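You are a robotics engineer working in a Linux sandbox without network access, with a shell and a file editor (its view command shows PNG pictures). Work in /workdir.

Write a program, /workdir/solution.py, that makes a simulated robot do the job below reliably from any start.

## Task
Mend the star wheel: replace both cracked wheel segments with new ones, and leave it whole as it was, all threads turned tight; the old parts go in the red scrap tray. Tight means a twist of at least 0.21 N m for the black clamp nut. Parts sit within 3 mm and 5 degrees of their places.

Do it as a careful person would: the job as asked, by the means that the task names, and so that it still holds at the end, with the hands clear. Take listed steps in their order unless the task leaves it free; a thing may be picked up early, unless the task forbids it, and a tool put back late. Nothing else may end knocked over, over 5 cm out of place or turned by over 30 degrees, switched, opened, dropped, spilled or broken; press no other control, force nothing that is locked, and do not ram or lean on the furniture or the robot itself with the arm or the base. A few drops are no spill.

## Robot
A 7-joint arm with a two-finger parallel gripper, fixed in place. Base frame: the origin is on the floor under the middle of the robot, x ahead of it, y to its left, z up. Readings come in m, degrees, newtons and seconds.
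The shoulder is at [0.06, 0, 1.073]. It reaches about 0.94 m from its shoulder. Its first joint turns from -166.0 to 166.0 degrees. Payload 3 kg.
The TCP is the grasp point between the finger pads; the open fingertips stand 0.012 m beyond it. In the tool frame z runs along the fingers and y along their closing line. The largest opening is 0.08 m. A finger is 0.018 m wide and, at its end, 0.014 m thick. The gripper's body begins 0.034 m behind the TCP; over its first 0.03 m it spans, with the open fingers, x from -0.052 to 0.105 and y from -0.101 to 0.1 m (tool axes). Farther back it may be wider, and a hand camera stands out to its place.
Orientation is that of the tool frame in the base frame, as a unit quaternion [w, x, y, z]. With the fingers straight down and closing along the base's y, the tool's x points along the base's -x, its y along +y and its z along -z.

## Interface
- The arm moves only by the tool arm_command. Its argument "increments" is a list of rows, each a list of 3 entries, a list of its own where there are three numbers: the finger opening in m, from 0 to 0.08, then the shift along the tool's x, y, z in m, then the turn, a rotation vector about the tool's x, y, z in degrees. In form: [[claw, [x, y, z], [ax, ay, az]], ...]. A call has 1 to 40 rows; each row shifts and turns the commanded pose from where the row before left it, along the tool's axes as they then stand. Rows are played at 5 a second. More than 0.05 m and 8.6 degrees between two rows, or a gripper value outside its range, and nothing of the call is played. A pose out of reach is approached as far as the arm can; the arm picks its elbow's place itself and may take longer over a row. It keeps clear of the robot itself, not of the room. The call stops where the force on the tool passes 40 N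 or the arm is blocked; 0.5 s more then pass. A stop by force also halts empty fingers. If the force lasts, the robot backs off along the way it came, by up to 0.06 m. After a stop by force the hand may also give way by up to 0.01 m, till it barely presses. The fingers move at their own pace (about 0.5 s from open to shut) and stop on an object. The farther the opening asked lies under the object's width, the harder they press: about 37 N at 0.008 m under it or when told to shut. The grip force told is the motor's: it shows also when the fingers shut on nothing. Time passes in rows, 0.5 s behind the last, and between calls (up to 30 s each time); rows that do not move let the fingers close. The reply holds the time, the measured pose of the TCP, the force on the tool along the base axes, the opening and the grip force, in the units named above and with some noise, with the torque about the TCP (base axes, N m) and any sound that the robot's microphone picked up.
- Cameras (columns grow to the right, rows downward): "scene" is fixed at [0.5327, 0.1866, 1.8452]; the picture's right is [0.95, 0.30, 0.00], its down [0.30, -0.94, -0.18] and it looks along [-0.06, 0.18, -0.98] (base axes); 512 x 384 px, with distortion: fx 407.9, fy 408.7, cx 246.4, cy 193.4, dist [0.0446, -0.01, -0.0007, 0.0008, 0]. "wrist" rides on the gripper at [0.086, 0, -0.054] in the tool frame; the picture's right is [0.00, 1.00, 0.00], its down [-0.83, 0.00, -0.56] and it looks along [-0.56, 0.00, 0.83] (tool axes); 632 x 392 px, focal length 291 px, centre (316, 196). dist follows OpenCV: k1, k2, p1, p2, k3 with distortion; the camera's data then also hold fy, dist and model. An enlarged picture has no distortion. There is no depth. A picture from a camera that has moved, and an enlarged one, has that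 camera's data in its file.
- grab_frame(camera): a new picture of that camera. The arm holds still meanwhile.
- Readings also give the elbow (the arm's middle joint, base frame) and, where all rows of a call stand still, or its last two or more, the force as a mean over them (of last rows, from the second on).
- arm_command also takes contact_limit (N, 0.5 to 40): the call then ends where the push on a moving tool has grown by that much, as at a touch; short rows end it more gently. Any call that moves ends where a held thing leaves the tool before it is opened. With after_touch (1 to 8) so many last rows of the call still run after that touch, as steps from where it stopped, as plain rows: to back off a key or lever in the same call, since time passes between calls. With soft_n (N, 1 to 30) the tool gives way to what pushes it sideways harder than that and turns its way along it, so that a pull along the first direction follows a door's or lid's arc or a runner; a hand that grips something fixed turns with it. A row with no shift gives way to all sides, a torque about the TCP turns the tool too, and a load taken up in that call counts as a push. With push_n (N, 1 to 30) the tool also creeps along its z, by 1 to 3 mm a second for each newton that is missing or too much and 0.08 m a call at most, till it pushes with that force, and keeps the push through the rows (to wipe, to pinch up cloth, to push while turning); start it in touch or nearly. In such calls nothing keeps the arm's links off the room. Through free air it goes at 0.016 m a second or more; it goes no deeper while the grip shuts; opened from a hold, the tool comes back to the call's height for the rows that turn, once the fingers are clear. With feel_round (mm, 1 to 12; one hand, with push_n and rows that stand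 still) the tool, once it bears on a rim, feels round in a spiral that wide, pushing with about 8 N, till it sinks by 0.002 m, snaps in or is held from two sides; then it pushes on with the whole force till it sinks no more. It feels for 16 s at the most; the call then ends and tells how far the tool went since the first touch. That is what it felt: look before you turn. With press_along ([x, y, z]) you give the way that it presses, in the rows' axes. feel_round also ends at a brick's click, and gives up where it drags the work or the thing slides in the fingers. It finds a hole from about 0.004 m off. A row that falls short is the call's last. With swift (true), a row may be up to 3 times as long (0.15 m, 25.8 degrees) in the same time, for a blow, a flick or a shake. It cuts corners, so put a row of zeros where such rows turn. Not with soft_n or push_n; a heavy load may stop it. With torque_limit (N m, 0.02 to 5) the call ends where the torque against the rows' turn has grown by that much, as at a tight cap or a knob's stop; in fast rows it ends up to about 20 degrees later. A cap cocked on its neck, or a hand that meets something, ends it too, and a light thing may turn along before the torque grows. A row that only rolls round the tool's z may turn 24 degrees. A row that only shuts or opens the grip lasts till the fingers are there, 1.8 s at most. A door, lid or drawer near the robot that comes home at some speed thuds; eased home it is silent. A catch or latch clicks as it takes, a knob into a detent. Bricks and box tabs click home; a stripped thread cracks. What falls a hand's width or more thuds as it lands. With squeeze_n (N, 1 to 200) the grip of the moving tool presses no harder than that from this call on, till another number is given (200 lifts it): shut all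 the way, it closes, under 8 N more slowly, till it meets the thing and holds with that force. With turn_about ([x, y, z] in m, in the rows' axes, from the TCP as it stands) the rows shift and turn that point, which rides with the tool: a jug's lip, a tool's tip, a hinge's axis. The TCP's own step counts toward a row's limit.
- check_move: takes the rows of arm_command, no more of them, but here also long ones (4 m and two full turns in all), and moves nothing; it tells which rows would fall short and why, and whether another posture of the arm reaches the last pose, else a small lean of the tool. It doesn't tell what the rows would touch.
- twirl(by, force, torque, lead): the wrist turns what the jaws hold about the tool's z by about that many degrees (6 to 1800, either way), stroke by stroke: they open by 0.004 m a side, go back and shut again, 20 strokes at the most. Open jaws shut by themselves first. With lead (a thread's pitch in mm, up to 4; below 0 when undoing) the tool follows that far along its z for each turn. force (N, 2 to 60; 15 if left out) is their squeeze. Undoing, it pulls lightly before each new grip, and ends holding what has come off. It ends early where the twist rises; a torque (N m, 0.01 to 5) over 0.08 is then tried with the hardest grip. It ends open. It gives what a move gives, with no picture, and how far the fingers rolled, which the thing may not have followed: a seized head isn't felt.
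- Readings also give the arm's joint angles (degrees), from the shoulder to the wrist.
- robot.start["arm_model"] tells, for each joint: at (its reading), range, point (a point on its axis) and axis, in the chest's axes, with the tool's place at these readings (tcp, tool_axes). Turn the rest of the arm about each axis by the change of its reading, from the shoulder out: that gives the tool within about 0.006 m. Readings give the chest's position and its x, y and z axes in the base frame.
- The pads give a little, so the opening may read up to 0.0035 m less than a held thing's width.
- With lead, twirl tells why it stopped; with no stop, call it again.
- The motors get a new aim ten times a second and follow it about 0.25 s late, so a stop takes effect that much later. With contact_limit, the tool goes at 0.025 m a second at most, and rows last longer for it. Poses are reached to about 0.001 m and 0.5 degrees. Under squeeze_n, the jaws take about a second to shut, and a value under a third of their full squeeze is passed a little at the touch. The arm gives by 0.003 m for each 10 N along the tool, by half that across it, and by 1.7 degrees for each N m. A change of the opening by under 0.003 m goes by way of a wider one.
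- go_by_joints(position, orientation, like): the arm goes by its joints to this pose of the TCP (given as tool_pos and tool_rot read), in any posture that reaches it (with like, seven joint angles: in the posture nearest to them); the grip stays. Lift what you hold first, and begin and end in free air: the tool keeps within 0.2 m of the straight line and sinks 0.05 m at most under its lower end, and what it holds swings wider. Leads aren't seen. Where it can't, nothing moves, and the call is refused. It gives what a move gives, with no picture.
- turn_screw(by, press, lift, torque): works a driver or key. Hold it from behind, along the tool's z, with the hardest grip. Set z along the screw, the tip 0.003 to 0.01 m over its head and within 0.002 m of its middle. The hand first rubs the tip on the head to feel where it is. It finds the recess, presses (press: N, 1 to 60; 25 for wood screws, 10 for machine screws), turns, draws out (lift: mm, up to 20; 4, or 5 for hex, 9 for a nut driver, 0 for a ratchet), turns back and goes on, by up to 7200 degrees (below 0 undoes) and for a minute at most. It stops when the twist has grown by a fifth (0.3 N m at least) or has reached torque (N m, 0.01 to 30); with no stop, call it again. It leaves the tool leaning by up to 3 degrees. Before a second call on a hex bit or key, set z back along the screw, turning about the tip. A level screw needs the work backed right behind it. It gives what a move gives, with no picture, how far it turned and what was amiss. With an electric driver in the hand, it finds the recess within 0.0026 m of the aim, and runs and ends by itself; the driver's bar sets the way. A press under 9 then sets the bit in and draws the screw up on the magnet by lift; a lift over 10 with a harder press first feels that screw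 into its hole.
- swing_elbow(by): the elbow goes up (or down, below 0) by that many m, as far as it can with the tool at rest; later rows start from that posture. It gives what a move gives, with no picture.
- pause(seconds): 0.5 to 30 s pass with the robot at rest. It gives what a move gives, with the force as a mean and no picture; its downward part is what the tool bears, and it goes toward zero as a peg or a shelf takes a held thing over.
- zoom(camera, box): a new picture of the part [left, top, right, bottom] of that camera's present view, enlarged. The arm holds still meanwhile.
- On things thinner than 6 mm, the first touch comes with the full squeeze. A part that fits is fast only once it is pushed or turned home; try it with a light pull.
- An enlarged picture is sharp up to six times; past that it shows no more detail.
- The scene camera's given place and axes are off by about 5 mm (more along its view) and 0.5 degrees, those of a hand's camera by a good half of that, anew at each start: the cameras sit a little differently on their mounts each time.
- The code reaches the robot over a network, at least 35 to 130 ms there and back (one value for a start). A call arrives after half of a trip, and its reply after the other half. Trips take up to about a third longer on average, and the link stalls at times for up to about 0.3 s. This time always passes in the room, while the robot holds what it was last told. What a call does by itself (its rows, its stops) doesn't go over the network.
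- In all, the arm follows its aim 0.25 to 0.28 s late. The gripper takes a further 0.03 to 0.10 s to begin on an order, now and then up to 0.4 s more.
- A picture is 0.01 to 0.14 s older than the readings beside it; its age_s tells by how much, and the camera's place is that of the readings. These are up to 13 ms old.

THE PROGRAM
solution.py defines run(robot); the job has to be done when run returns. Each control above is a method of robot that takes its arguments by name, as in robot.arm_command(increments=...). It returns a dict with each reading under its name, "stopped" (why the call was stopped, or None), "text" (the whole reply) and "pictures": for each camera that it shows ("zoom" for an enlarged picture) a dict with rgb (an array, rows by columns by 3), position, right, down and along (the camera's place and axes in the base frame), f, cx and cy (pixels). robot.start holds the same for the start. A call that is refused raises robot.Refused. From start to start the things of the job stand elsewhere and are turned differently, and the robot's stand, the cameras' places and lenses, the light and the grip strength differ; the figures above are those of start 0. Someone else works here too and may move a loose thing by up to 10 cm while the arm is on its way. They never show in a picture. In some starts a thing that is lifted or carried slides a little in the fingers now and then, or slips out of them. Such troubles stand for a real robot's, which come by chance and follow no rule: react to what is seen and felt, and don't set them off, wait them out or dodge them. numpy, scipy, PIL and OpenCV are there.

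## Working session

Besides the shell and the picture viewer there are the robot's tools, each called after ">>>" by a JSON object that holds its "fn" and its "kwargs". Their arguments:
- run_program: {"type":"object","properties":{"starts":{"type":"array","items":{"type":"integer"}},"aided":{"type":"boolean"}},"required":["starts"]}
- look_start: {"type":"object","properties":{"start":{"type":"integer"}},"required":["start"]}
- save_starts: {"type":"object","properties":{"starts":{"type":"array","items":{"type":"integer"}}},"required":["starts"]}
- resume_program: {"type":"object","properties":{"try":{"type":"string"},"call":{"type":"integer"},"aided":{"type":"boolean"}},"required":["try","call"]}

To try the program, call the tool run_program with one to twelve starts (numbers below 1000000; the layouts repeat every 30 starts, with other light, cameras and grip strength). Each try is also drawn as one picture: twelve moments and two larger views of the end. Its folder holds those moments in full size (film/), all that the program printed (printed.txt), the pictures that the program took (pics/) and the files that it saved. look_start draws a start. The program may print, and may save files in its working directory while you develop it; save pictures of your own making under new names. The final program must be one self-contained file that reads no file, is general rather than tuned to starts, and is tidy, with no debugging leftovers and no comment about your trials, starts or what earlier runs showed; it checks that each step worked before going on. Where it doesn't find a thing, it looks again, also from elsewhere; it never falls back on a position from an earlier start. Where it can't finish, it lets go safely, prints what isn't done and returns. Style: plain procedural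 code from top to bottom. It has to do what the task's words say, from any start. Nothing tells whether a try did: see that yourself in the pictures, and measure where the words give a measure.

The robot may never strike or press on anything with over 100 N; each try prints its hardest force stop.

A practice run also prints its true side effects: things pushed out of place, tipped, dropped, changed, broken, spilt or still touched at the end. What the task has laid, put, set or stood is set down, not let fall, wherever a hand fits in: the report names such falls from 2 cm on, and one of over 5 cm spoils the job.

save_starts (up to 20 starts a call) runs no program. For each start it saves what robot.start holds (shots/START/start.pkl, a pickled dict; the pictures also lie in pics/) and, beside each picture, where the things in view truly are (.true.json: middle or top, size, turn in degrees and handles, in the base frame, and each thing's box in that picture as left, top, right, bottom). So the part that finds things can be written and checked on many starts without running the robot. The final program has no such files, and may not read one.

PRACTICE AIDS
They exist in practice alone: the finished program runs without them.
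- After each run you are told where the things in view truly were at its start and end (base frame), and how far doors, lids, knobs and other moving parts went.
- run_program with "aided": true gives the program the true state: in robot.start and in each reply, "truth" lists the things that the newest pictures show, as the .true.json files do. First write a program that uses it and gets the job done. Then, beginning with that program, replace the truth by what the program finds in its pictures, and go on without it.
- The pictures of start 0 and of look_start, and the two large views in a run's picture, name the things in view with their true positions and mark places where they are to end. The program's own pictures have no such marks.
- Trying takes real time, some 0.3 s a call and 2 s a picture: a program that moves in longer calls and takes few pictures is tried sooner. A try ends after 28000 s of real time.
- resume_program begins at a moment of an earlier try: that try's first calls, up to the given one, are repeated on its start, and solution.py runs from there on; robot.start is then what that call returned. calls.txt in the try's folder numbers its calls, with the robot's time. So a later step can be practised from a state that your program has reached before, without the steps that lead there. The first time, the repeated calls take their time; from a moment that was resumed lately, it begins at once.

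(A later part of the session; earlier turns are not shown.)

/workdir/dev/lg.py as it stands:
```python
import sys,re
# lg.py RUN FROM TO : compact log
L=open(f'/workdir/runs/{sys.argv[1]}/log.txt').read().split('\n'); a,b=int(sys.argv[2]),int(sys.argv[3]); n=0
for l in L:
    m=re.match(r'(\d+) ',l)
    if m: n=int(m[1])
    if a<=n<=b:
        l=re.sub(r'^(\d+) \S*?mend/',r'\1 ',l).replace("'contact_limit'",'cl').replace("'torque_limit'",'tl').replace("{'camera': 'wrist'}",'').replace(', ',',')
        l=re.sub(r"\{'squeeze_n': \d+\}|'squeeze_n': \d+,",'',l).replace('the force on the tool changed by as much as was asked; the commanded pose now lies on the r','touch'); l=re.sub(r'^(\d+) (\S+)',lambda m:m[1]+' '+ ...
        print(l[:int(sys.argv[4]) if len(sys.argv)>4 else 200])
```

>>> {"fn": "run_program", "kwargs": {"starts": [4,13,15,16], "aided": true}}

```text
start 4: the program ran to its end; ended at 976 s after 495 calls; force stops 1, the hardest at 40 N; side effects: none; picture: runs/022_start4/film.png
truly, at the start (base frame, m): blue wheel segment middle [0.558, 0.417, 0.81], turned -45.0 degrees; blue wheel segment middle [0.388, 0.613, 0.748], turned -112.0 degrees; blue wheel segment middle [0.294, 0.436, 0.748], turned -30.0 degrees; blue wheel segment middle [0.558, 0.297, 0.81], turned -135.0 degrees; round clamp plate middle [0.498, 0.357, 0.846], turned -45.0 degrees; black clamp nut middle [0.53, 0.388, 0.836], turned -45.0 degrees; black clamp nut middle [0.456, 0.369, 0.836], turned -45.0 degrees; black clamp nut middle [0.51, 0.315, 0.836], turned -45.0 degrees; cracked wheel segment middle [0.439, 0.417, 0.81], turned 45.0 degrees; cracked wheel segment middle [0.439, 0.297, 0.81], turned 135.0 degrees; red scrap tray top [0.711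, 0.145, 0.744], turned -45.0 degrees
truly, at the end (base frame, m): blue wheel segment middle [0.559, 0.417, 0.81], turned -45.0 degrees; blue wheel segment middle [0.439, 0.417, 0.81], turned 45.0 degrees; blue wheel segment middle [0.438, 0.297, 0.81], turned 135.0 degrees; blue wheel segment middle [0.558, 0.297, 0.81], turned -135.0 degrees; round clamp plate middle [0.499, 0.356, 0.846], turned -45.0 degrees; black clamp nut middle [0.53, 0.388, 0.836], turned -21.0 degrees; black clamp nut middle [0.456, 0.369, 0.84], turned -138.0 degrees; black clamp nut middle [0.499, 0.165, 0.75], turned -79.0 degrees; cracked wheel segment middle [0.678, 0.181, 0.752], turned 45.0 degrees; cracked wheel segment middle [0.747, 0.11, 0.752], turned -135.0 degrees; red scrap tray top [0.711, 0.145, 0.744], turned -45.0 degrees; red scrap tray middle [0.711, 0.145, 0.757], turned -45.0 degrees; leaflet middle [0.721, 0.621, 0.873], turned -45.0 degrees
Stopped because the fingers met something beside a nut. Not done: put the plate back and tighten the nuts; check the result.

start 13: the program ran to its end; ended at 870 s after 446 calls; force stops 0; side effects: none; picture: runs/022_start13/film.png
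truly, at the start (base frame, m): blue wheel segment middle [0.523, 0.523, 0.81], turned -45.0 degrees; blue wheel segment middle [0.427, 0.675, 0.748], turned -82.0 degrees; blue wheel segment middle [0.133, 0.644, 0.748], turned 157.0 degrees; blue wheel segment middle [0.523, 0.403, 0.81], turned -135.0 degrees; round clamp plate middle [0.463, 0.463, 0.846], turned -45.0 degrees; black clamp nut middle [0.494, 0.494, 0.836], turned -45.0 degrees; black clamp nut middle [0.421, 0.475, 0.836], turned -45.0 degrees; black clamp nut middle [0.475, 0.421, 0.836], turned -45.0 degrees; cracked wheel segment middle [0.403, 0.523, 0.81], turned 45.0 degrees; cracked wheel segment middle [0.403, 0.403, 0.81], turned 135.0 degrees; red scrap tray top [0.675, 0.251, 0.744], turned -45.0 degrees
truly, at the end (base frame, m): blue wheel segment middle [0.523, 0.523, 0.81], turned -45.0 degrees; blue wheel segment middle [0.427, 0.675, 0.748], turned -82.0 degrees; blue wheel segment middle [0.133, 0.644, 0.748], turned 157.0 degrees; blue wheel segment middle [0.523, 0.403, 0.81], turned -135.0 degrees; round clamp plate middle [0.836, 0.071, 0.768], turned -45.0 degrees; black clamp nut middle [0.644, 0.517, 0.75], turned 109.0 degrees; black clamp nut middle [0.667, 0.452, 0.75], turned -42.0 degrees; black clamp nut middle [0.461, 0.272, 0.75], turned -70.0 degrees; cracked wheel segment middle [0.642, 0.284, 0.752], turned 45.0 degrees; cracked wheel segment middle [0.275, 0.74, 0.748], turned 105.0 degrees; red scrap tray top [0.675, 0.251, 0.744], turned -45.0 degrees
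Looking for the cracked segment.
Stopped because the cracked segment could not be brought to its place. Not done: put the cracked segments in the tray; fit the new segments; put the plate back and tighten the nuts; check the result.

start 15: the program ran to its end; ended at 761 s after 420 calls; force stops 0; side effects: none; picture: runs/022_start15/film.png
truly, at the start (base frame, m): blue wheel segment middle [0.452, 0.381, 0.81], turned -45.0 degrees; blue wheel segment middle [0.297, 0.629, 0.748], turned 152.0 degrees; blue wheel segment middle [0.215, 0.427, 0.748], turned -126.0 degrees; blue wheel segment middle [0.452, 0.262, 0.81], turned -135.0 degrees; round clamp plate middle [0.392, 0.322, 0.846], turned -45.0 degrees; black clamp nut middle [0.424, 0.353, 0.836], turned -45.0 degrees; black clamp nut middle [0.35, 0.333, 0.836], turned -45.0 degrees; black clamp nut middle [0.404, 0.279, 0.836], turned -45.0 degrees; cracked wheel segment middle [0.333, 0.381, 0.81], turned 45.0 degrees; cracked wheel segment middle [0.333, 0.262, 0.81], turned 135.0 degrees; red scrap tray top [0.605, 0.11, 0.744], turned -45.0 degrees
truly, at the end (base frame, m): blue wheel segment middle [0.452, 0.381, 0.81], turned -45.0 degrees; blue wheel segment middle [0.297, 0.629, 0.748], turned 152.0 degrees; blue wheel segment middle [0.215, 0.427, 0.748], turned -126.0 degrees; blue wheel segment middle [0.453, 0.262, 0.81], turned -134.0 degrees; round clamp plate middle [0.063, 0.627, 0.768], turned 45.0 degrees; black clamp nut middle [0.573, 0.374, 0.75], turned 106.0 degrees; black clamp nut middle [0.396, 0.13, 0.75], turned -75.0 degrees; cracked wheel segment middle [0.572, 0.142, 0.752], turned 45.0 degrees; cracked wheel segment middle [0.749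, 0.267, 0.748], turned 99.0 degrees; red scrap tray top [0.605, 0.11, 0.744], turned -45.0 degrees; red scrap tray middle [0.605, 0.11, 0.757], turned -45.0 degrees
Looking for the cracked segment.
Looking for the cracked segment.
The cracked segment slipped out.
Looking for the cracked segment.
The cracked segment slipped out.
Looking for the cracked segment.
Stopped because the cracked segment could not be brought to its place. Not done: put the cracked segments in the tray; fit the new segments; put the plate back and tighten the nuts; check the result.

start 16: the program ran to its end; ended at 852 s after 451 calls; force stops 0; side effects: none; picture: runs/022_start16/film.png
truly, at the start (base frame, m): blue wheel segment middle [0.452, 0.523, 0.81], turned -45.0 degrees; blue wheel segment middle [0.232, 0.768, 0.748], turned 126.0 degrees; blue wheel segment middle [0.154, 0.559, 0.748], turned 177.0 degrees; blue wheel segment middle [0.452, 0.403, 0.81], turned -135.0 degrees; round clamp plate middle [0.392, 0.463, 0.846], turned -45.0 degrees; black clamp nut middle [0.423, 0.494, 0.836], turned -45.0 degrees; black clamp nut middle [0.35, 0.475, 0.836], turned -45.0 degrees; black clamp nut middle [0.404, 0.421, 0.836], turned -45.0 degrees; cracked wheel segment middle [0.333, 0.523, 0.81], turned 45.0 degrees; cracked wheel segment middle [0.333, 0.403, 0.81], turned 135.0 degrees; red scrap tray top [0.605, 0.251, 0.744], turned -45.0 degrees
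truly, at the end (base frame, m): blue wheel segment middle [0.452, 0.523, 0.81], turned -44.0 degrees; blue wheel segment middle [0.232, 0.768, 0.748], turned 126.0 degrees; blue wheel segment middle [0.154, 0.559, 0.748], turned 177.0 degrees; blue wheel segment middle [0.452, 0.403, 0.81], turned -135.0 degrees; round clamp plate middle [0.019, 0.77, 0.768], turned 45.0 degrees; black clamp nut middle [0.393, 0.273, 0.75], turned 0.0 degrees; black clamp nut middle [0.584, 0.462, 0.75], turned -44.0 degrees; black clamp nut middle [0.723, 0.387, 0.75], turned -69.0 degrees; cracked wheel segment middle [0.572, 0.283, 0.752], turned 45.0 degrees; cracked wheel segment middle [0.373, 0.694, 0.748], turned 75.0 degrees; red scrap tray top [0.605, 0.251, 0.744], turned -45.0 degrees; leaflet middle [0.66, 0.668, 0.873], turned -53.0 degrees
Stopped because the cracked segment could not be brought to its place. Not done: put the cracked segments in the tray; fit the new segments; put the plate back and tighten the nuts; check the result.
```

```bash
cd /workdir && python3 dev/lg.py 022_start4 320 495 190
```

```text
320 put_in_place/let_go/move 2  t 607.9 [0.442,0.414,0.8912] F [-0.1,0.2,0.1] T 0.01 w 0.0583 0 
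321 put_in_place/confirm/look grab_frame  
# refine segment 0.9 97 [0.0003 0.0001 0.0048]
# grasp plate 0 [0. 0.] [0.1475 0.6441 0.7401]
322 bring/pick_up/grip 1  t 609.3 [0.442,0.4141,0.8908] F [-0.3,0.1,-0.5] T -0.01 w 0.04 0 
323 bring/pick_up/travel 15  t 613.0 [0.147,0.6476,0.8583] F [0.7,0.5,0.4] T -0.02 w 0.0378 0 
324 pick_up/confirm/look grab_frame  
# refine plate 0.92 237 [0.0002 0.0001 0.0003]
325 bring/pick_up/move 2  t 614.1 [0.1465,0.6477,0.8157] F [-0.4,-0.3,-0.2] T -0.01 w 0.0378 0 
326 pick_up/settle/move 1  t 614.9 [0.1485,0.6434,0.816] F [-0.1,0.9,0.1] T -0.02 w 0.0378 0 
327 pick_up/settle/move 1  t 615.7 [0.1484,0.6436,0.8147] F [-0.4,0.7,0.3] T 0.03 w 0.0378 0 
328 pick_up/settle/move 1  t 616.5 [0.147,0.6447,0.8145] F [0.0,-0.2,-0.2] T -0.02 w 0.0378 0 
329 pick_up/settle/move 1  t 617.4 [0.1479,0.6445,0.8151] F [0.2,0.1,0.1] T 0.01 w 0.0378 0 
330 pick_up/settle/move 1  t 618.2 [0.1479,0.6426,0.8162] F [-1.3,1.1,-0.5] T 0.01 w 0.0378 0 
331 pick_up/settle/move 1  t 619.0 [0.1469,0.6448,0.8149] F [0.0,-0.3,-0.2] T -0.01 w 0.0378 0 
332 bring/pick_up/move 6 {cl: 5} t 620.8 [0.1481,0.6437,0.7843] F [-0.2,0.4,0.1] T 0.02 w 0.0378 0 
333 bring/pick_up/grip 1  t 622.4 [0.1481,0.6436,0.7844] F [0.2,0.5,0.2] T -0.02 w 0.0179 23 
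334 bring/pick_up/move 2 {cl: 15} t 623.4 [0.1483,0.6441,0.7868] F [-0.9,0.4,-4.6] T -0.02 w 0.0178 39 
335 bring/pick_up/move 7 {cl: 15} t 625.4 [0.1476,0.6452,0.8229] F [1.3,0.2,-4.3] T 0.0 w 0.0178 39 
336 put_in_place/carry_over/travel 39  t 634.0 [0.4994,0.3588,0.8933] F [1.2,1.1,-4.1] T 0.0 w 0.0178 39 
337 carry_over/check_in_hand/look grab_frame  
# in hand plate 0.79 167 [-1.1408 -0.0142 -0.5248] [-0.0084  0.5266  0.4453]
338 put_plate_on/put_in_place/move 2  t 635.1 [0.4985,0.3589,0.8796] F [0.4,-0.4,-4.1] T 0.01 w 0.0178 39 
339 put_in_place/settle/move 1  t 635.9 [0.4974,0.3564,0.8836] F [0.0,0.4,-4.4] T -0.01 w 0.0178 39 
340 put_in_place/settle/move 1  t 636.8 [0.4975,0.3559,0.8839] F [0.1,0.6,-4.5] T 0.01 w 0.0178 39 
341 put_in_place/settle/move 1  t 637.6 [0.498,0.3567,0.8827] F [0.5,-0.5,-4.1] T -0.01 w 0.0178 39 
342 put_in_place/settle/move 1  t 638.5 [0.4981,0.3566,0.8832] F [-0.1,0.1,-5.1] T 0.02 w 0.0178 39 
343 put_in_place/settle/move 1  t 639.3 [0.4978,0.3567,0.8841] F [-0.2,1.1,-5.1] T 0.0 w 0.0178 39 
344 put_in_place/settle/move 1  t 640.1 [0.4975,0.3555,0.8836] F [-0.5,0.1,-4.7] T -0.02 w 0.0178 39 
345 put_plate_on/put_in_place/move 13 {cl: 8} t 643.3 [0.4982,0.3555,0.8625] F [0.7,1.7,-2.5] T -0.09 w 0.0178 39 ['stopped in row 13: touch']
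# seat plate [-0.1833 -1.0329  0.1289]
346 put_in_place/let_go/grip 1  t 644.3 [0.4994,0.3555,0.8626] F [-0.5,0.0,0.2] T 0.01 w 0.0377 0 
347 put_in_place/let_go/move 4  t 645.7 [0.4981,0.3554,0.8868] F [-0.1,0.0,0.2] T 0.0 w 0.0377 0 
348 put_in_place/let_go/move 2  t 646.9 [0.4977,0.3554,0.9352] F [0.4,0.9,0.2] T -0.01 w 0.0377 0 
349 put_in_place/confirm/look grab_frame  
# refine plate 1.0 226 [-0.0003 -0.0014 -0.0028]
# grasp nut 0 [0. 0.] [0.6808 0.4093 0.7415]
350 bring/pick_up/grip 1  t 648.1 [0.4976,0.3556,0.9352] F [0.7,-0.6,-0.7] T 0.02 w 0.0426 0 
351 bring/pick_up/travel 22  t 653.2 [0.6806,0.4109,0.8342] F [-0.2,0.1,-1.1] T -0.01 w 0.0426 0 
352 pick_up/confirm/look grab_frame  
# refine nut 0.96 48 [-0.0003 -0.0007 -0.0008]
353 bring/pick_up/move 2  t 654.4 [0.6819,0.4107,0.7897] F [0.3,-0.9,0.6] T 0.03 w 0.0426 0 
354 pick_up/settle/move 1  t 655.2 [0.6814,0.4099,0.7891] F [-0.3,-0.1,0.0] T 0.04 w 0.0426 0 
355 pick_up/settle/move 1  t 656.0 [0.6804,0.4107,0.789] F [0.2,0.3,-1.1] T 0.0 w 0.0426 0 
356 pick_up/settle/move 1  t 656.8 [0.6809,0.4096,0.79] F [0.6,-0.2,-0.3] T -0.01 w 0.0426 0 
357 pick_up/settle/move 1  t 657.6 [0.6801,0.4099,0.7893] F [-0.3,-0.7,-0.1] T -0.03 w 0.0426 0 
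358 pick_up/settle/move 1  t 658.4 [0.6809,0.4096,0.7894] F [0.5,0.5,1.3] T -0.04 w 0.0426 0 
359 bring/pick_up/move 6 {cl: 5} t 660.2 [0.6816,0.4097,0.7583] F [0.2,0.3,0.6] T -0.01 w 0.0426 0 
360 bring/pick_up/grip 1  t 661.7 [0.6816,0.4097,0.7583] F [0.0,-0.1,-0.6] T -0.02 w 0.0293 23 
361 bring/pick_up/move 2 {cl: 15} t 663.2 [0.6808,0.4098,0.7639] F [0.8,-0.2,-0.1] T -0.01 w 0.0291 38 
362 bring/pick_up/move 7 {cl: 15} t 665.2 [0.6816,0.4106,0.7971] F [0.0,-0.3,0.1] T 0.01 w 0.0291 38 
363 start_thread/carry_over/travel 24  t 670.7 [0.5292,0.3889,0.9011] F [0.5,0.3,-0.9] T 0.03 w 0.0291 38 
364 carry_over/check_in_hand/look grab_frame  
# in hand nut 0.97 38 [-2.4517 -0.0746  0.3648] [-0.0248  0.0623  0.0001]
365 <lambda>/start_thread/move 5  t 672.6 [0.5306,0.3846,0.8603] F [0.2,-0.7,-0.5] T 0.0 w 0.0291 38 
366 start_thread/settle/move 1  t 673.5 [0.5294,0.3862,0.8602] F [-0.5,-0.2,0.3] T -0.01 w 0.0291 38 
367 <lambda>/start_thread/move 13 {cl: 4} t 675.6 [0.5291,0.3858,0.8541] F [2.8,0.6,-0.4] T -0.04 w 0.0293 38 ['stopped in row 8: toucho']
# touch 0.002329740107031353
368 bring/<lambda>/start_thread 13  t 678.8 [0.5273,0.3885,0.8526] F [3.0,0.5,-0.7] T 0.0 w 0.029 38 
369 <lambda>/start_thread/move 1  t 679.6 [0.5273,0.3885,0.8527] F [4.2,0.2,-9.3] T 0.04 w 0.029 39 
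370 <lambda>/start_thread/move 1  t 680.4 [0.5273,0.3885,0.8527] F [1.8,-1.4,-1.4] T 0.03 w 0.029 38 
371 <lambda>/start_thread/grip 1  t 681.5 [0.5262,0.3897,0.8534] F [0.0,-0.1,-0.1] T 0.0 w 0.0402 0 
372 tighten/turn_on 8  t 684.5 [0.5295,0.3887,0.8508] F [-0.2,-0.4,-0.2] T -0.04 w 0.0293 22 
373 tighten/turn_on 8 {tl: 0.12} t 686.7 [0.5299,0.3883,0.8505] F [0.5,2.8,0.6] T -0.02 w 0.0292 38 
374 tighten/turn_on 8  t 689.9 [0.5297,0.3874,0.8507] F [0.7,0.1,-0.2] T 0.0 w 0.0289 22 
375 tighten/turn_on 8 {tl: 0.12} t 692.1 [0.5287,0.3885,0.8504] F [-0.9,4.3,0.3] T 0.0 w 0.0287 38 
376 tighten/turn_on 9  t 695.4 [0.5297,0.3872,0.8507] F [-3.0,-0.6,0.4] T -0.01 w 0.0291 22 
377 tighten/turn_on 8 {tl: 0.12} t 697.6 [0.5286,0.3882,0.8507] F [-2.6,4.0,-0.9] T -0.01 w 0.0286 38 
378 tighten/turn_on 8  t 700.8 [0.5296,0.387,0.8489] F [-2.2,0.1,1.6] T 0.01 w 0.0293 23 
379 tighten/turn_on 8 {tl: 0.12} t 703.0 [0.528,0.3884,0.8486] F [-4.9,2.6,-3.1] T -0.03 w 0.0292 38 
380 tighten/turn_on 8  t 706.3 [0.5297,0.388,0.8512] F [-7.7,-0.3,1.8] T -0.01 w 0.0293 23 
381 tighten/turn_on 8 {tl: 0.12} t 708.5 [0.5293,0.3883,0.8511] F [-6.8,3.6,0.3] T 0.02 w 0.0292 38 
382 tighten/turn_on 8  t 711.5 [0.5296,0.3878,0.8494] F [-6.5,-0.3,0.3] T 0.0 w 0.0288 22 
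383 tighten/turn_on 8 {tl: 0.12} t 713.7 [0.5296,0.3883,0.8489] F [-9.2,-0.8,2.0] T 0.0 w 0.0288 38 
384 tighten/turn_on 8  t 716.9 [0.5297,0.3876,0.85] F [-9.9,-1.6,1.5] T -0.01 w 0.0287 23 
385 tighten/turn_on 8 {tl: 0.12} t 719.1 [0.529,0.3883,0.8498] F [-9.1,-0.5,0.0] T 0.03 w 0.0284 38 
386 tighten/turn_on 9  t 722.4 [0.5294,0.3869,0.8488] F [-9.8,-3.4,2.8] T 0.01 w 0.0293 23 
387 tighten/turn_on 8 {tl: 0.12} t 724.6 [0.5281,0.3885,0.8485] F [-13.6,-0.8,2.1] T -0.04 w 0.0288 38 
388 tighten/turn_on 8  t 728.0 [0.5295,0.3878,0.8492] F [-15.2,-2.5,4.8] T 0.0 w 0.0295 23 
389 tighten/turn_on 8 {tl: 0.12} t 730.2 [0.529,0.3883,0.8489] F [-15.9,-1.9,4.5] T 0.04 w 0.0291 38 
390 tighten/turn_on 8  t 733.6 [0.5296,0.3882,0.8474] F [-15.2,-2.9,4.2] T -0.03 w 0.0295 23 
391 tighten/turn_on 8 {tl: 0.12} t 735.9 [0.5319,0.388,0.8467] F [-9.3,2.8,-1.0] T 0.0 w 0.0287 36 
392 tighten/turn_on 9  t 739.4 [0.5297,0.3872,0.8487] F [-8.5,-2.4,-0.7] T 0.01 w 0.0291 23 
393 tighten/turn_on 8 {tl: 0.12} t 741.6 [0.5285,0.3883,0.8483] F [-9.4,-2.7,1.5] T -0.03 w 0.0291 38 
394 tighten/turn_on 8  t 744.6 [0.5297,0.3881,0.8481] F [-11.3,-4.7,2.2] T 0.03 w 0.0295 22 
395 tighten/turn_on 8 {tl: 0.12} t 746.8 [0.5294,0.3885,0.8477] F [-13.9,-4.3,3.6] T -0.02 w 0.0296 39 
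396 tighten/turn_on 8  t 750.2 [0.5296,0.3887,0.8473] F [-12.1,-0.9,2.3] T 0.02 w 0.0287 23 
397 tighten/turn_on 8 {tl: 0.12} t 752.4 [0.5304,0.3881,0.847] F [-8.2,0.4,1.1] T 0.01 w 0.0285 37 
398 tighten/turn_on 8  t 755.9 [0.5296,0.3879,0.8466] F [-9.5,-3.3,2.3] T 0.01 w 0.0286 23 
399 tighten/turn_on 8 {tl: 0.12} t 758.1 [0.5291,0.3884,0.8462] F [-12.2,-1.2,1.3] T -0.02 w 0.0281 39 
400 tighten/turn_on 9  t 761.7 [0.5295,0.3885,0.8466] F [-11.9,-2.9,3.2] T 0.03 w 0.0291 22 
401 tighten/turn_on 8 {tl: 0.12} t 763.9 [0.5302,0.3885,0.8463] F [-11.2,-2.0,1.3] T 0.03 w 0.0284 37 
402 tighten/turn_on 8  t 766.8 [0.5297,0.3872,0.8464] F [-6.6,-0.7,1.8] T -0.01 w 0.0291 22 
403 tighten/turn_on 8 {tl: 0.12} t 769.0 [0.5291,0.3886,0.8462] F [-12.3,-3.8,1.8] T -0.02 w 0.0289 38 
404 tighten/turn_on 8  t 772.2 [0.5298,0.3873,0.8464] F [-10.7,-3.6,2.8] T -0.01 w 0.0297 23 
405 tighten/turn_on 8 {tl: 0.12} t 774.4 [0.5289,0.3882,0.8461] F [-11.2,-1.4,0.9] T 0.04 w 0.0291 39 
406 tighten/turn_on 8  t 777.5 [0.5296,0.3878,0.8454] F [-13.3,-3.3,3.4] T -0.03 w 0.0295 23 
407 tighten/turn_on 8 {tl: 0.12} t 779.7 [0.5292,0.3883,0.8451] F [-11.2,-2.1,0.0] T -0.05 w 0.0294 38 
408 tighten/turn_on 9  t 783.1 [0.5297,0.3885,0.8459] F [-12.0,-0.9,2.1] T 0.03 w 0.029 23 
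409 tighten/turn_on 8 {tl: 0.12} t 785.3 [0.5304,0.3883,0.8456] F [-12.7,-3.3,3.5] T 0.0 w 0.0282 38 
410 tighten/turn_on 8  t 788.3 [0.5296,0.3863,0.8434] F [-10.4,-2.4,3.2] T 0.02 w 0.0288 23 
411 tighten/turn_on 8 {tl: 0.12} t 790.6 [0.5277,0.3884,0.8428] F [-13.6,-0.1,1.4] T -0.01 w 0.0285 37 
412 tighten/turn_on 8  t 793.3 [0.5296,0.3877,0.8461] F [-15.4,-3.4,3.0] T 0.01 w 0.0286 23 
413 tighten/turn_on 8 {tl: 0.12} t 795.5 [0.5288,0.3885,0.8456] F [-16.1,-0.1,2.3] T 0.02 w 0.0282 39 
414 tighten/turn_on 8  t 798.5 [0.5297,0.3881,0.8447] F [-15.7,-2.6,2.4] T -0.03 w 0.0297 23 
415 tighten/turn_on 8 {tl: 0.12} t 800.7 [0.5296,0.3882,0.8443] F [-18.9,-2.5,4.6] T 0.0 w 0.029 38 
416 tighten/turn_on 9  t 804.3 [0.5296,0.3882,0.8444] F [-18.7,-3.2,3.5] T -0.01 w 0.0285 24 
417 tighten/turn_on 8 {tl: 0.12} t 806.5 [0.5298,0.3882,0.8441] F [-20.5,-2.1,2.8] T 0.0 w 0.0286 38 
418 tighten/turn_on 8  t 809.6 [0.5295,0.3901,0.8444] F [-17.1,-1.5,2.8] T -0.02 w 0.0287 24 
419 tighten/turn_on 8 {tl: 0.12} t 811.8 [0.5313,0.3885,0.8442] F [-0.4,-0.2,0.5] T 0.14 w 0.0285 38 ['stopped in row 8: the torque grew by the amount asked; the commanded pose is now the me
420 tighten/turn_on 7  t 814.6 [0.5296,0.3888,0.8439] F [-0.8,-1.3,1.0] T -0.07 w 0.0288 22 
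421 tighten/turn_on 24 {tl: 0.34} t 818.1 [0.5297,0.3889,0.8438] F [-1.2,-0.7,2.1] T -0.17 w 0.0284 38 ['stopped in row 7: the torque grew by the amount asked; the commanded pose is now the 
422 tighten/turn_on 5  t 820.6 [0.5293,0.3881,0.8431] F [-0.2,0.8,-1.0] T -0.05 w 0.0296 22 
423 tighten/turn_on 24 {tl: 0.34} t 821.7 [0.5293,0.388,0.8431] F [0.3,-0.3,0.9] T -0.24 w 0.0292 38 ['stopped in row 3: the torque grew by the amount asked; the commanded pose is now the me
424 tighten/grip 1  t 822.7 [0.5293,0.3879,0.8431] F [-0.1,0.2,0.2] T 0.0 w 0.0401 0 
425 tighten/move 3  t 823.9 [0.5287,0.3872,0.9035] F [-0.2,0.1,-0.2] T -0.01 w 0.0401 0 
# turned 2404.3650848868756
# grasp nut 0 [0. 0.] [0.732  0.3569 0.7402]
426 bring/pick_up/grip 1  t 825.3 [0.5286,0.3876,0.9035] F [0.2,-0.9,-0.2] T -0.02 w 0.0431 0 
427 bring/pick_up/travel 9  t 827.7 [0.7305,0.3568,0.8338] F [0.1,0.4,0.2] T 0.0 w 0.0431 0 
428 pick_up/confirm/look grab_frame  
# refine nut 0.92 46 [-0.0003  0.0003  0.0551]
429 bring/pick_up/move 2  t 829.1 [0.7323,0.3574,0.7898] F [0.4,0.1,0.5] T 0.0 w 0.0431 0 
430 pick_up/settle/move 1  t 829.9 [0.7314,0.3573,0.7868] F [1.8,0.5,0.2] T 0.0 w 0.0431 0 
431 pick_up/settle/move 1  t 830.7 [0.7309,0.3558,0.7891] F [-0.5,0.2,-0.7] T 0.0 w 0.0431 0 
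432 pick_up/settle/move 1  t 831.5 [0.7324,0.3572,0.7881] F [-0.3,0.7,-0.5] T 0.0 w 0.0431 0 
433 pick_up/settle/move 1  t 832.3 [0.7313,0.3572,0.7871] F [0.6,-0.2,-1.0] T 0.01 w 0.0431 0 
434 pick_up/settle/move 1  t 833.1 [0.7313,0.357,0.7884] F [-0.2,0.1,0.4] T -0.02 w 0.0431 0 
435 pick_up/settle/move 1  t 834.0 [0.7323,0.3569,0.7884] F [0.5,-0.7,0.4] T -0.01 w 0.0431 0 
436 bring/pick_up/move 6 {cl: 5} t 835.8 [0.7334,0.3564,0.7579] F [-0.1,-0.1,-1.2] T 0.02 w 0.0431 0 
437 bring/pick_up/grip 1  t 837.2 [0.7329,0.3563,0.7579] F [0.4,0.5,-0.8] T 0.0 w 0.0291 23 
438 bring/pick_up/move 2 {cl: 15} t 838.2 [0.7327,0.3565,0.762] F [0.0,0.5,0.2] T -0.01 w 0.0285 38 
439 bring/pick_up/move 7 {cl: 15} t 840.2 [0.7321,0.3563,0.796] F [-1.1,0.0,0.6] T -0.03 w 0.0282 38 
440 start_thread/carry_over/travel 40  t 849.0 [0.4555,0.3671,0.9011] F [0.4,0.5,-0.3] T 0.04 w 0.0282 37 
441 start_thread/carry_over/travel 1  t 849.8 [0.4555,0.367,0.9013] F [-0.9,0.7,0.0] T 0.02 w 0.0282 38 
442 carry_over/check_in_hand/look grab_frame  
# in hand nut 0.68 27 [-0.4968  0.0045  2.0429] [-0.0043 -3.8922 -0.0002]
443 <lambda>/start_thread/move 4  t 851.4 [0.4575,0.3669,0.8621] F [-0.3,-0.4,-0.3] T 0.06 w 0.0282 37 
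444 start_thread/settle/move 1  t 852.2 [0.4558,0.3681,0.861] F [1.0,0.5,-0.2] T 0.01 w 0.0282 37 
445 start_thread/settle/move 1  t 853.0 [0.4559,0.3693,0.8617] F [0.5,-0.1,-0.6] T 0.02 w 0.0282 38 
446 start_thread/settle/move 1  t 853.8 [0.4558,0.3694,0.8607] F [-0.9,-1.3,-0.9] T -0.02 w 0.0282 37 
447 start_thread/settle/move 1  t 854.7 [0.4567,0.3681,0.8607] F [0.6,-0.3,0.3] T -0.01 w 0.0282 37 
448 start_thread/settle/move 1  t 855.5 [0.4562,0.3694,0.8617] F [-0.8,-0.7,-0.9] T -0.02 w 0.0282 37 
449 start_thread/settle/move 1  t 856.3 [0.4563,0.369,0.8616] F [0.1,0.2,0.4] T 0.01 w 0.0282 37 
450 <lambda>/start_thread/move 13 {cl: 4} t 858.6 [0.456,0.3687,0.8549] F [0.4,-0.2,-0.6] T -0.03 w 0.0282 37 ['stopped in row 8: toucho']
# touch 0.001419938291140288
451 bring/<lambda>/start_thread 13  t 861.8 [0.4559,0.3684,0.8546] F [-0.2,-0.1,2.9] T 0.02 w 0.0282 38 
452 <lambda>/start_thread/move 1  t 862.6 [0.4559,0.3684,0.8546] F [-0.2,1.8,-9.5] T -0.04 w 0.0282 38 
453 <lambda>/start_thread/move 1  t 863.4 [0.4559,0.3684,0.8546] F [-3.9,-1.5,-1.1] T 0.01 w 0.0282 37 
454 <lambda>/start_thread/grip 1  t 864.4 [0.457,0.3682,0.8545] F [-0.8,0.4,-0.5] T 0.04 w 0.0403 0 
455 tighten/turn_on 9  t 867.6 [0.4556,0.3685,0.8518] F [-0.4,1.1,0.1] T 0.0 w 0.029 22 
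456 tighten/turn_on 8 {tl: 0.12} t 870.0 [0.4557,0.3687,0.8515] F [2.5,-0.3,2.2] T 0.01 w 0.0289 38 
457 tighten/turn_on 9  t 873.2 [0.4562,0.3684,0.8507] F [2.2,-1.3,0.0] T 0.04 w 0.0294 23 
458 tighten/turn_on 8 {tl: 0.12} t 875.4 [0.4563,0.3683,0.8504] F [2.4,-2.9,-0.6] T -0.02 w 0.029 38 
459 tighten/turn_on 8  t 878.8 [0.456,0.3687,0.8499] F [1.5,-3.4,0.2] T 0.03 w 0.0294 23 
460 tighten/turn_on 8 {tl: 0.12} t 881.0 [0.456,0.3684,0.8496] F [3.7,-4.0,0.0] T 0.04 w 0.0292 38 
461 tighten/turn_on 8  t 884.3 [0.4557,0.3685,0.8512] F [1.4,-3.5,-0.1] T 0.01 w 0.0292 23 
462 tighten/turn_on 8 {tl: 0.12} t 886.5 [0.4558,0.3688,0.8509] F [4.1,-1.5,-0.2] T 0.01 w 0.0287 38 
463 tighten/turn_on 8  t 889.7 [0.4551,0.3682,0.8504] F [1.0,-3.5,0.8] T -0.04 w 0.0288 22 
464 tighten/turn_on 8 {tl: 0.12} t 892.0 [0.4555,0.3695,0.8502] F [0.8,-0.5,1.4] T 0.02 w 0.0286 38 
465 tighten/turn_on 9  t 895.4 [0.4553,0.3682,0.8491] F [3.3,0.9,-0.1] T 0.02 w 0.0291 23 
466 tighten/turn_on 8 {tl: 0.12} t 897.6 [0.4556,0.3693,0.8489] F [1.1,3.5,-1.1] T -0.01 w 0.029 38 
467 tighten/turn_on 9  t 900.9 [0.4552,0.3682,0.8501] F [0.5,0.3,0.3] T 0.01 w 0.0292 22 
468 tighten/turn_on 8 {tl: 0.12} t 903.1 [0.4556,0.3692,0.8498] F [-2.4,4.1,2.1] T 0.03 w 0.0292 38 
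469 tighten/turn_on 8  t 906.1 [0.4552,0.368,0.8481] F [-1.3,3.1,0.4] T 0.0 w 0.0294 22 
470 tighten/turn_on 8 {tl: 0.12} t 908.3 [0.4557,0.3693,0.848] F [1.0,6.4,0.0] T 0.0 w 0.0289 38 
471 tighten/turn_on 8  t 911.5 [0.4549,0.368,0.8477] F [-1.2,2.8,-0.1] T 0.04 w 0.0289 22 
472 tighten/turn_on 8 {tl: 0.12} t 913.9 [0.4556,0.3693,0.8473] F [-1.3,10.7,-0.2] T -0.07 w 0.0285 38 
473 tighten/turn_on 8  t 917.1 [0.455,0.3679,0.8491] F [-4.9,7.1,0.0] T -0.02 w 0.0286 23 
474 tighten/turn_on 8 {tl: 0.12} t 919.4 [0.4554,0.3697,0.8489] F [0.7,10.0,-0.7] T 0.02 w 0.0285 38 
475 tighten/turn_on 9  t 922.6 [0.4544,0.3675,0.8485] F [-7.9,6.1,-0.4] T 0.0 w 0.0287 24 
476 tighten/turn_on 8 {tl: 0.12} t 924.8 [0.4549,0.37,0.8482] F [0.1,14.6,-0.4] T -0.01 w 0.0284 38 
477 tighten/turn_on 8  t 928.0 [0.4539,0.3673,0.8476] F [-7.9,10.3,-0.9] T 0.12 w 0.0285 24 
478 tighten/turn_on 8 {tl: 0.12} t 930.3 [0.4548,0.3707,0.8473] F [-2.7,19.8,0.7] T 0.02 w 0.0285 38 
479 tighten/turn_on 8  t 933.3 [0.4554,0.3679,0.8482] F [-4.7,15.5,-0.5] T 0.0 w 0.0289 24 
480 tighten/turn_on 8 {tl: 0.12} t 935.5 [0.4555,0.3692,0.848] F [-6.0,16.1,0.3] T -0.03 w 0.0286 38 
481 tighten/turn_on 8  t 939.1 [0.4555,0.3681,0.8471] F [-7.2,18.4,-0.9] T 0.03 w 0.0288 23 
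482 tighten/turn_on 8 {tl: 0.12} t 941.4 [0.4557,0.369,0.8469] F [-3.7,22.3,-0.3] T 0.0 w 0.0282 38 
483 tighten/turn_on 9  t 944.6 [0.455,0.3677,0.8459] F [-6.0,20.8,0.6] T 0.06 w 0.0292 23 
484 tighten/turn_on 8 {tl: 0.12} t 947.2 [0.4554,0.3694,0.8456] F [-4.6,23.0,0.2] T 0.02 w 0.0287 38 
485 tighten/turn_on 9  t 950.2 [0.4545,0.3676,0.8465] F [-8.9,21.4,-0.6] T 0.02 w 0.0288 23 
486 tighten/turn_on 8 {tl: 0.12} t 952.4 [0.4551,0.3701,0.8459] F [-8.6,26.7,0.0] T 0.01 w 0.0286 38 
487 tighten/turn_on 8  t 955.6 [0.4548,0.3674,0.846] F [-10.9,26.8,0.3] T 0.03 w 0.0287 24 
488 tighten/turn_on 8 {tl: 0.12} t 957.8 [0.4554,0.3696,0.8457] F [-6.4,32.0,-0.1] T 0.0 w 0.0286 38 
489 tighten/turn_on 9  t 961.2 [0.455,0.3676,0.8464] F [-13.9,28.8,-0.3] T -0.01 w 0.0287 23 
490 tighten/turn_on 8 {tl: 0.12} t 964.3 [0.4557,0.3689,0.8456] F [-7.0,32.6,-0.6] T 0.02 w 0.0287 39 
491 tighten/turn_on 8  t 967.7 [0.4544,0.3674,0.8462] F [-16.1,25.6,1.1] T 0.03 w 0.0287 23 
492 tighten/turn_on 8 {tl: 0.12} t 970.3 [0.4553,0.3697,0.8458] F [-10.4,31.9,0.2] T -0.01 w 0.0287 39 
493 tighten/turn_on 8  t 971.3 [0.4605,0.358,0.8438] F [-0.8,0.8,-0.7] T 0.0 w 0.0427 0 ['stops so far: 1,the hardest at 40 N','stopped in row 2: the force on the tool passed its limit at 40
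## Stopped because the fingers met something beside a nut. Not done: put the plate back and tighten the nuts; check the result.
494 stand_down/grip 1  t 972.1 [0.4606,0.358,0.8439] F [-0.6,0.0,0.1] T 0.01 w 0.0528 0 ['stops so far: 1,the hardest at 40 N']
495 stand_down/move 8 {cl: 10} t 975.9 [0.4602,0.3581,0.9236] F [-0.8,1.1,0.0] T -0.04 w 0.0528 0 ['stops so far: 1,the hardest at 40 N']
```

```bash
cd /workdir && grep -n "^#" runs/022_start16/log.txt | tail -60 | cut -c1-150; echo; grep -n "^#" runs/022_start13/log.txt | grep -E "tray|grasp|##" | tail -40 | cut -c1-150
```

```text
120:# refine nut 0.92 46 [-0.0006 -0.0001 -0.0001]
180:# in hand nut 0.7 28 [-0.9377  0.0525  1.3248] [-0.009  -0.3968 -0.0001]
186:# refine nut 0.94 47 [-0.0003 -0.0001 -0.0002]
247:# in hand nut 0.95 38 [0.0875 0.0356 1.4663] [ 0.0243  0.0753 -0.0001]
253:# refine nut 0.86 43 [-0.0004 -0.0004 -0.0004]
254:# grasp plate 0 [0. 0.] [0.3924 0.4632 0.8181]
266:# in hand plate 0.51 107 [-0.7744  0.0346 -0.3409] [ 0.0016 -0.1738  0.0929]
267:# in hand plate 0.44 93 [ 4.0757 -0.0327 -3.0658] [-0.1652 -6.6964 -0.3153]
273:# refine plate 0.83 211 [ 0.001   0.0005 -0.0039]
274:# grasp cracked segment 1 [0. 0.] [0.3924 0.4632 0.8021]
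288:# in hand segment 0.87 62 [-0.7762  0.4342  0.7934] [ 0.0694 -0.057  -1.3251]
290:# tray 0.008904353
295:# grasp cracked segment 1 [0. 0.] [0.3924 0.4632 0.8021]
311:# in hand segment 0.9 38 [-0.0341  0.3777 -1.0425] [ 0.2415  0.3236 -0.1612]
313:# tray 0.0092151575
318:# in hand segment 0.9 57 [-0.0552 -0.0193  0.0635] [-0.1139 -0.0972  0.0213]
324:# refine segment 0.77 111 [-0.0002  0.0003 -0.0008]
325:# grasp cracked segment 1 [0. 0.] [0.4565 0.6754 0.7401]
329:# refine segment 0.74 106 [-0.0001 -0.0002  0.0007]
342:# in hand segment 0.89 41 [-0.3425  0.4237  1.4049] [ 0.571   0.1287 -0.6682]
344:# tray 0.008706568
349:# in hand segment 0.91 62 [-0.0482 -0.0136  0.1023] [-0.1621 -0.1016  0.0341]
355:# refine segment 0.77 110 [-0.0002 -0.0002  0.0008]
356:# grasp cracked segment 1 [0. 0.] [0.4566 0.6732 0.74  ]
360:# refine segment 0.76 108 [ 0.0002  0.0001 -0.0006]
370:# in hand segment 0.87 40 [-0.2635  0.3986  1.8713] [ 0.3567 -0.1854 -0.5458]
372:# tray 0.009554218
377:# in hand segment 0.9 60 [-0.0507 -0.0048  0.0479] [-0.19    0.021  -0.0012]
383:# refine segment 0.76 110 [-0.0001  0.0006  0.002 ]
384:# grasp cracked segment 1 [0. 0.] [0.4539 0.6734 0.7397]
388:# refine segment 0.78 113 [-0.0002 -0.0002 -0.0023]
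397:# in hand segment 0.86 36 [-0.9159  0.5101 -1.1905] [ 0.8017 -0.1321 -1.5603]
399:# tray 0.008868025
404:# in hand segment 0.92 59 [-0.0188 -0.0091  0.0442] [-0.2519 -0.1173  0.0014]
410:# refine segment 0.88 127 [ 0.0002 -0.0004 -0.0003]
411:# grasp cracked segment 1 [0. 0.] [0.4562 0.6747 0.7398]
415:# refine segment 0.87 123 [-0.0003  0.0002  0.0016]
430:# in hand segment 0.84 38 [-0.9389  0.5315  1.2484] [ 0.7368  0.1821 -1.5957]
432:# tray 0.009586508
437:# in hand segment 0.9 62 [-0.0628 -0.0869  0.1466] [-0.2824 -0.0429  0.0696]
443:# refine segment 0.8 115 [0.     0.0007 0.0004]
444:# grasp cracked segment 1 [0. 0.] [0.4542 0.6731 0.7398]
448:# refine segment 0.75 108 [-0.      0.0001  0.0017]
462:# in hand segment 0.91 39 [-0.0842  0.403  -0.6736] [ 0.5616 -0.1208 -0.2945]
464:# tray 0.009538071
469:# in hand segment 0.92 56 [-0.0467 -0.0262  0.1013] [-0.2171 -0.1659  0.0249]
475:# refine segment 0.75 108 [ 0.0002 -0.0002  0.0009]
476:# grasp cracked segment 1 [0. 0.] [0.4544 0.6745 0.7401]
480:# refine segment 0.74 107 [-0.0003  0.0003 -0.0015]
492:# in hand segment 0.89 39 [-0.3201  0.3864  0.4663] [ 0.1771  0.1051 -0.6508]
494:# tray 0.009146539
499:# in hand segment 0.91 59 [-0.0599 -0.0147  0.0622] [-0.1513 -0.0557  0.0278]
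505:# refine segment 0.75 108 [-0.0001 -0.0001  0.0004]
506:# grasp cracked segment 1 [0. 0.] [0.4567 0.675  0.7401]
510:# refine segment 0.75 108 [-0.      0.     -0.0014]
523:# in hand segment 0.92 44 [0.493  0.3891 0.0869] [0.321  0.1811 0.6053]
525:# tray 0.009929605
530:# in hand segment 0.89 62 [-0.3025  0.0138  3.2638] [-0.2404 -0.1794 -0.3806]
536:# refine segment 0.77 110 [-0.0003  0.0002 -0.0018]
537:## Stopped because the cracked segment could not be brought to its place. Not done: put the cracked segments in the tray; fit the new segments; pu

25:# refine tray 0.86 176 [-0.0055  0.003   0.0014]
26:# refine tray 0.44 90 [-0.0006 -0.0143  0.089 ]
27:# refine tray 0.49 102 [0.0052 0.0296 0.0874]
28:# refine tray 0.19 37 [-0.0006 -0.0001  0.1304]
29:# refine tray 0.75 156 [-0.0055 -0.0219  0.0003]
30:# refine tray 0.53 107 [-0.0055  0.0226  0.0006]
31:# refine tray 0.45 92 [-0.0055 -0.0278  0.0017]
32:# refine tray 0.43 81 [-0.0054  0.0206 -0.0033]
33:# refine tray 0.45 93 [ 0.0031 -0.0009 -0.0017]
34:# refine tray 0.86 177 [-0.0196  0.0003  0.0886]
35:# refine tray 0.36 75 [ 0.0272 -0.0007  0.0886]
36:# refine tray 0.29 57 [-0.014   0.0003  0.0806]
37:# refine tray 0.49 102 [-0.0223 -0.001   0.0004]
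38:# refine tray 0.42 85 [0.0246 0.0108 0.0019]
39:# refine tray 0.25 51 [-0.0259 -0.0008  0.0012]
40:# refine tray 0.22 42 [ 0.0186 -0.0009 -0.0026]
241:# grasp plate 0 [0. 0.] [0.463  0.4631 0.8182]
263:# grasp cracked segment 1 [0. 0.] [0.463  0.4631 0.8022]
277:# tray 0.006490571
282:# grasp cracked segment 1 [0. 0.] [0.463  0.4631 0.8022]
295:# tray 0.0066278093
308:# grasp cracked segment 1 [0. 0.] [0.3542 0.7613 0.7408]
324:# tray 0.005860889
337:# grasp cracked segment 1 [0. 0.] [0.357  0.7617 0.7411]
353:# tray 0.0065753357
366:# grasp cracked segment 1 [0. 0.] [0.3587 0.762  0.7409]
386:# tray 0.006474425
399:# grasp cracked segment 1 [0. 0.] [0.358  0.7607 0.7406]
419:# tray 0.0068013757
432:## Looking for the cracked segment.
443:# grasp cracked segment 1 [0. 0.] [0.3571 0.7625 0.7402]
459:# tray 0.005800342
472:# grasp cracked segment 1 [0. 0.] [0.3546 0.7606 0.7401]
491:# tray 0.00594969
504:# grasp cracked segment 1 [0. 0.] [0.3558 0.761  0.7408]
525:# tray 0.0070758527
538:## Stopped because the cracked segment could not be brought to its place. Not done: put the cracked segments in the tray; fit the new segments; pu
```

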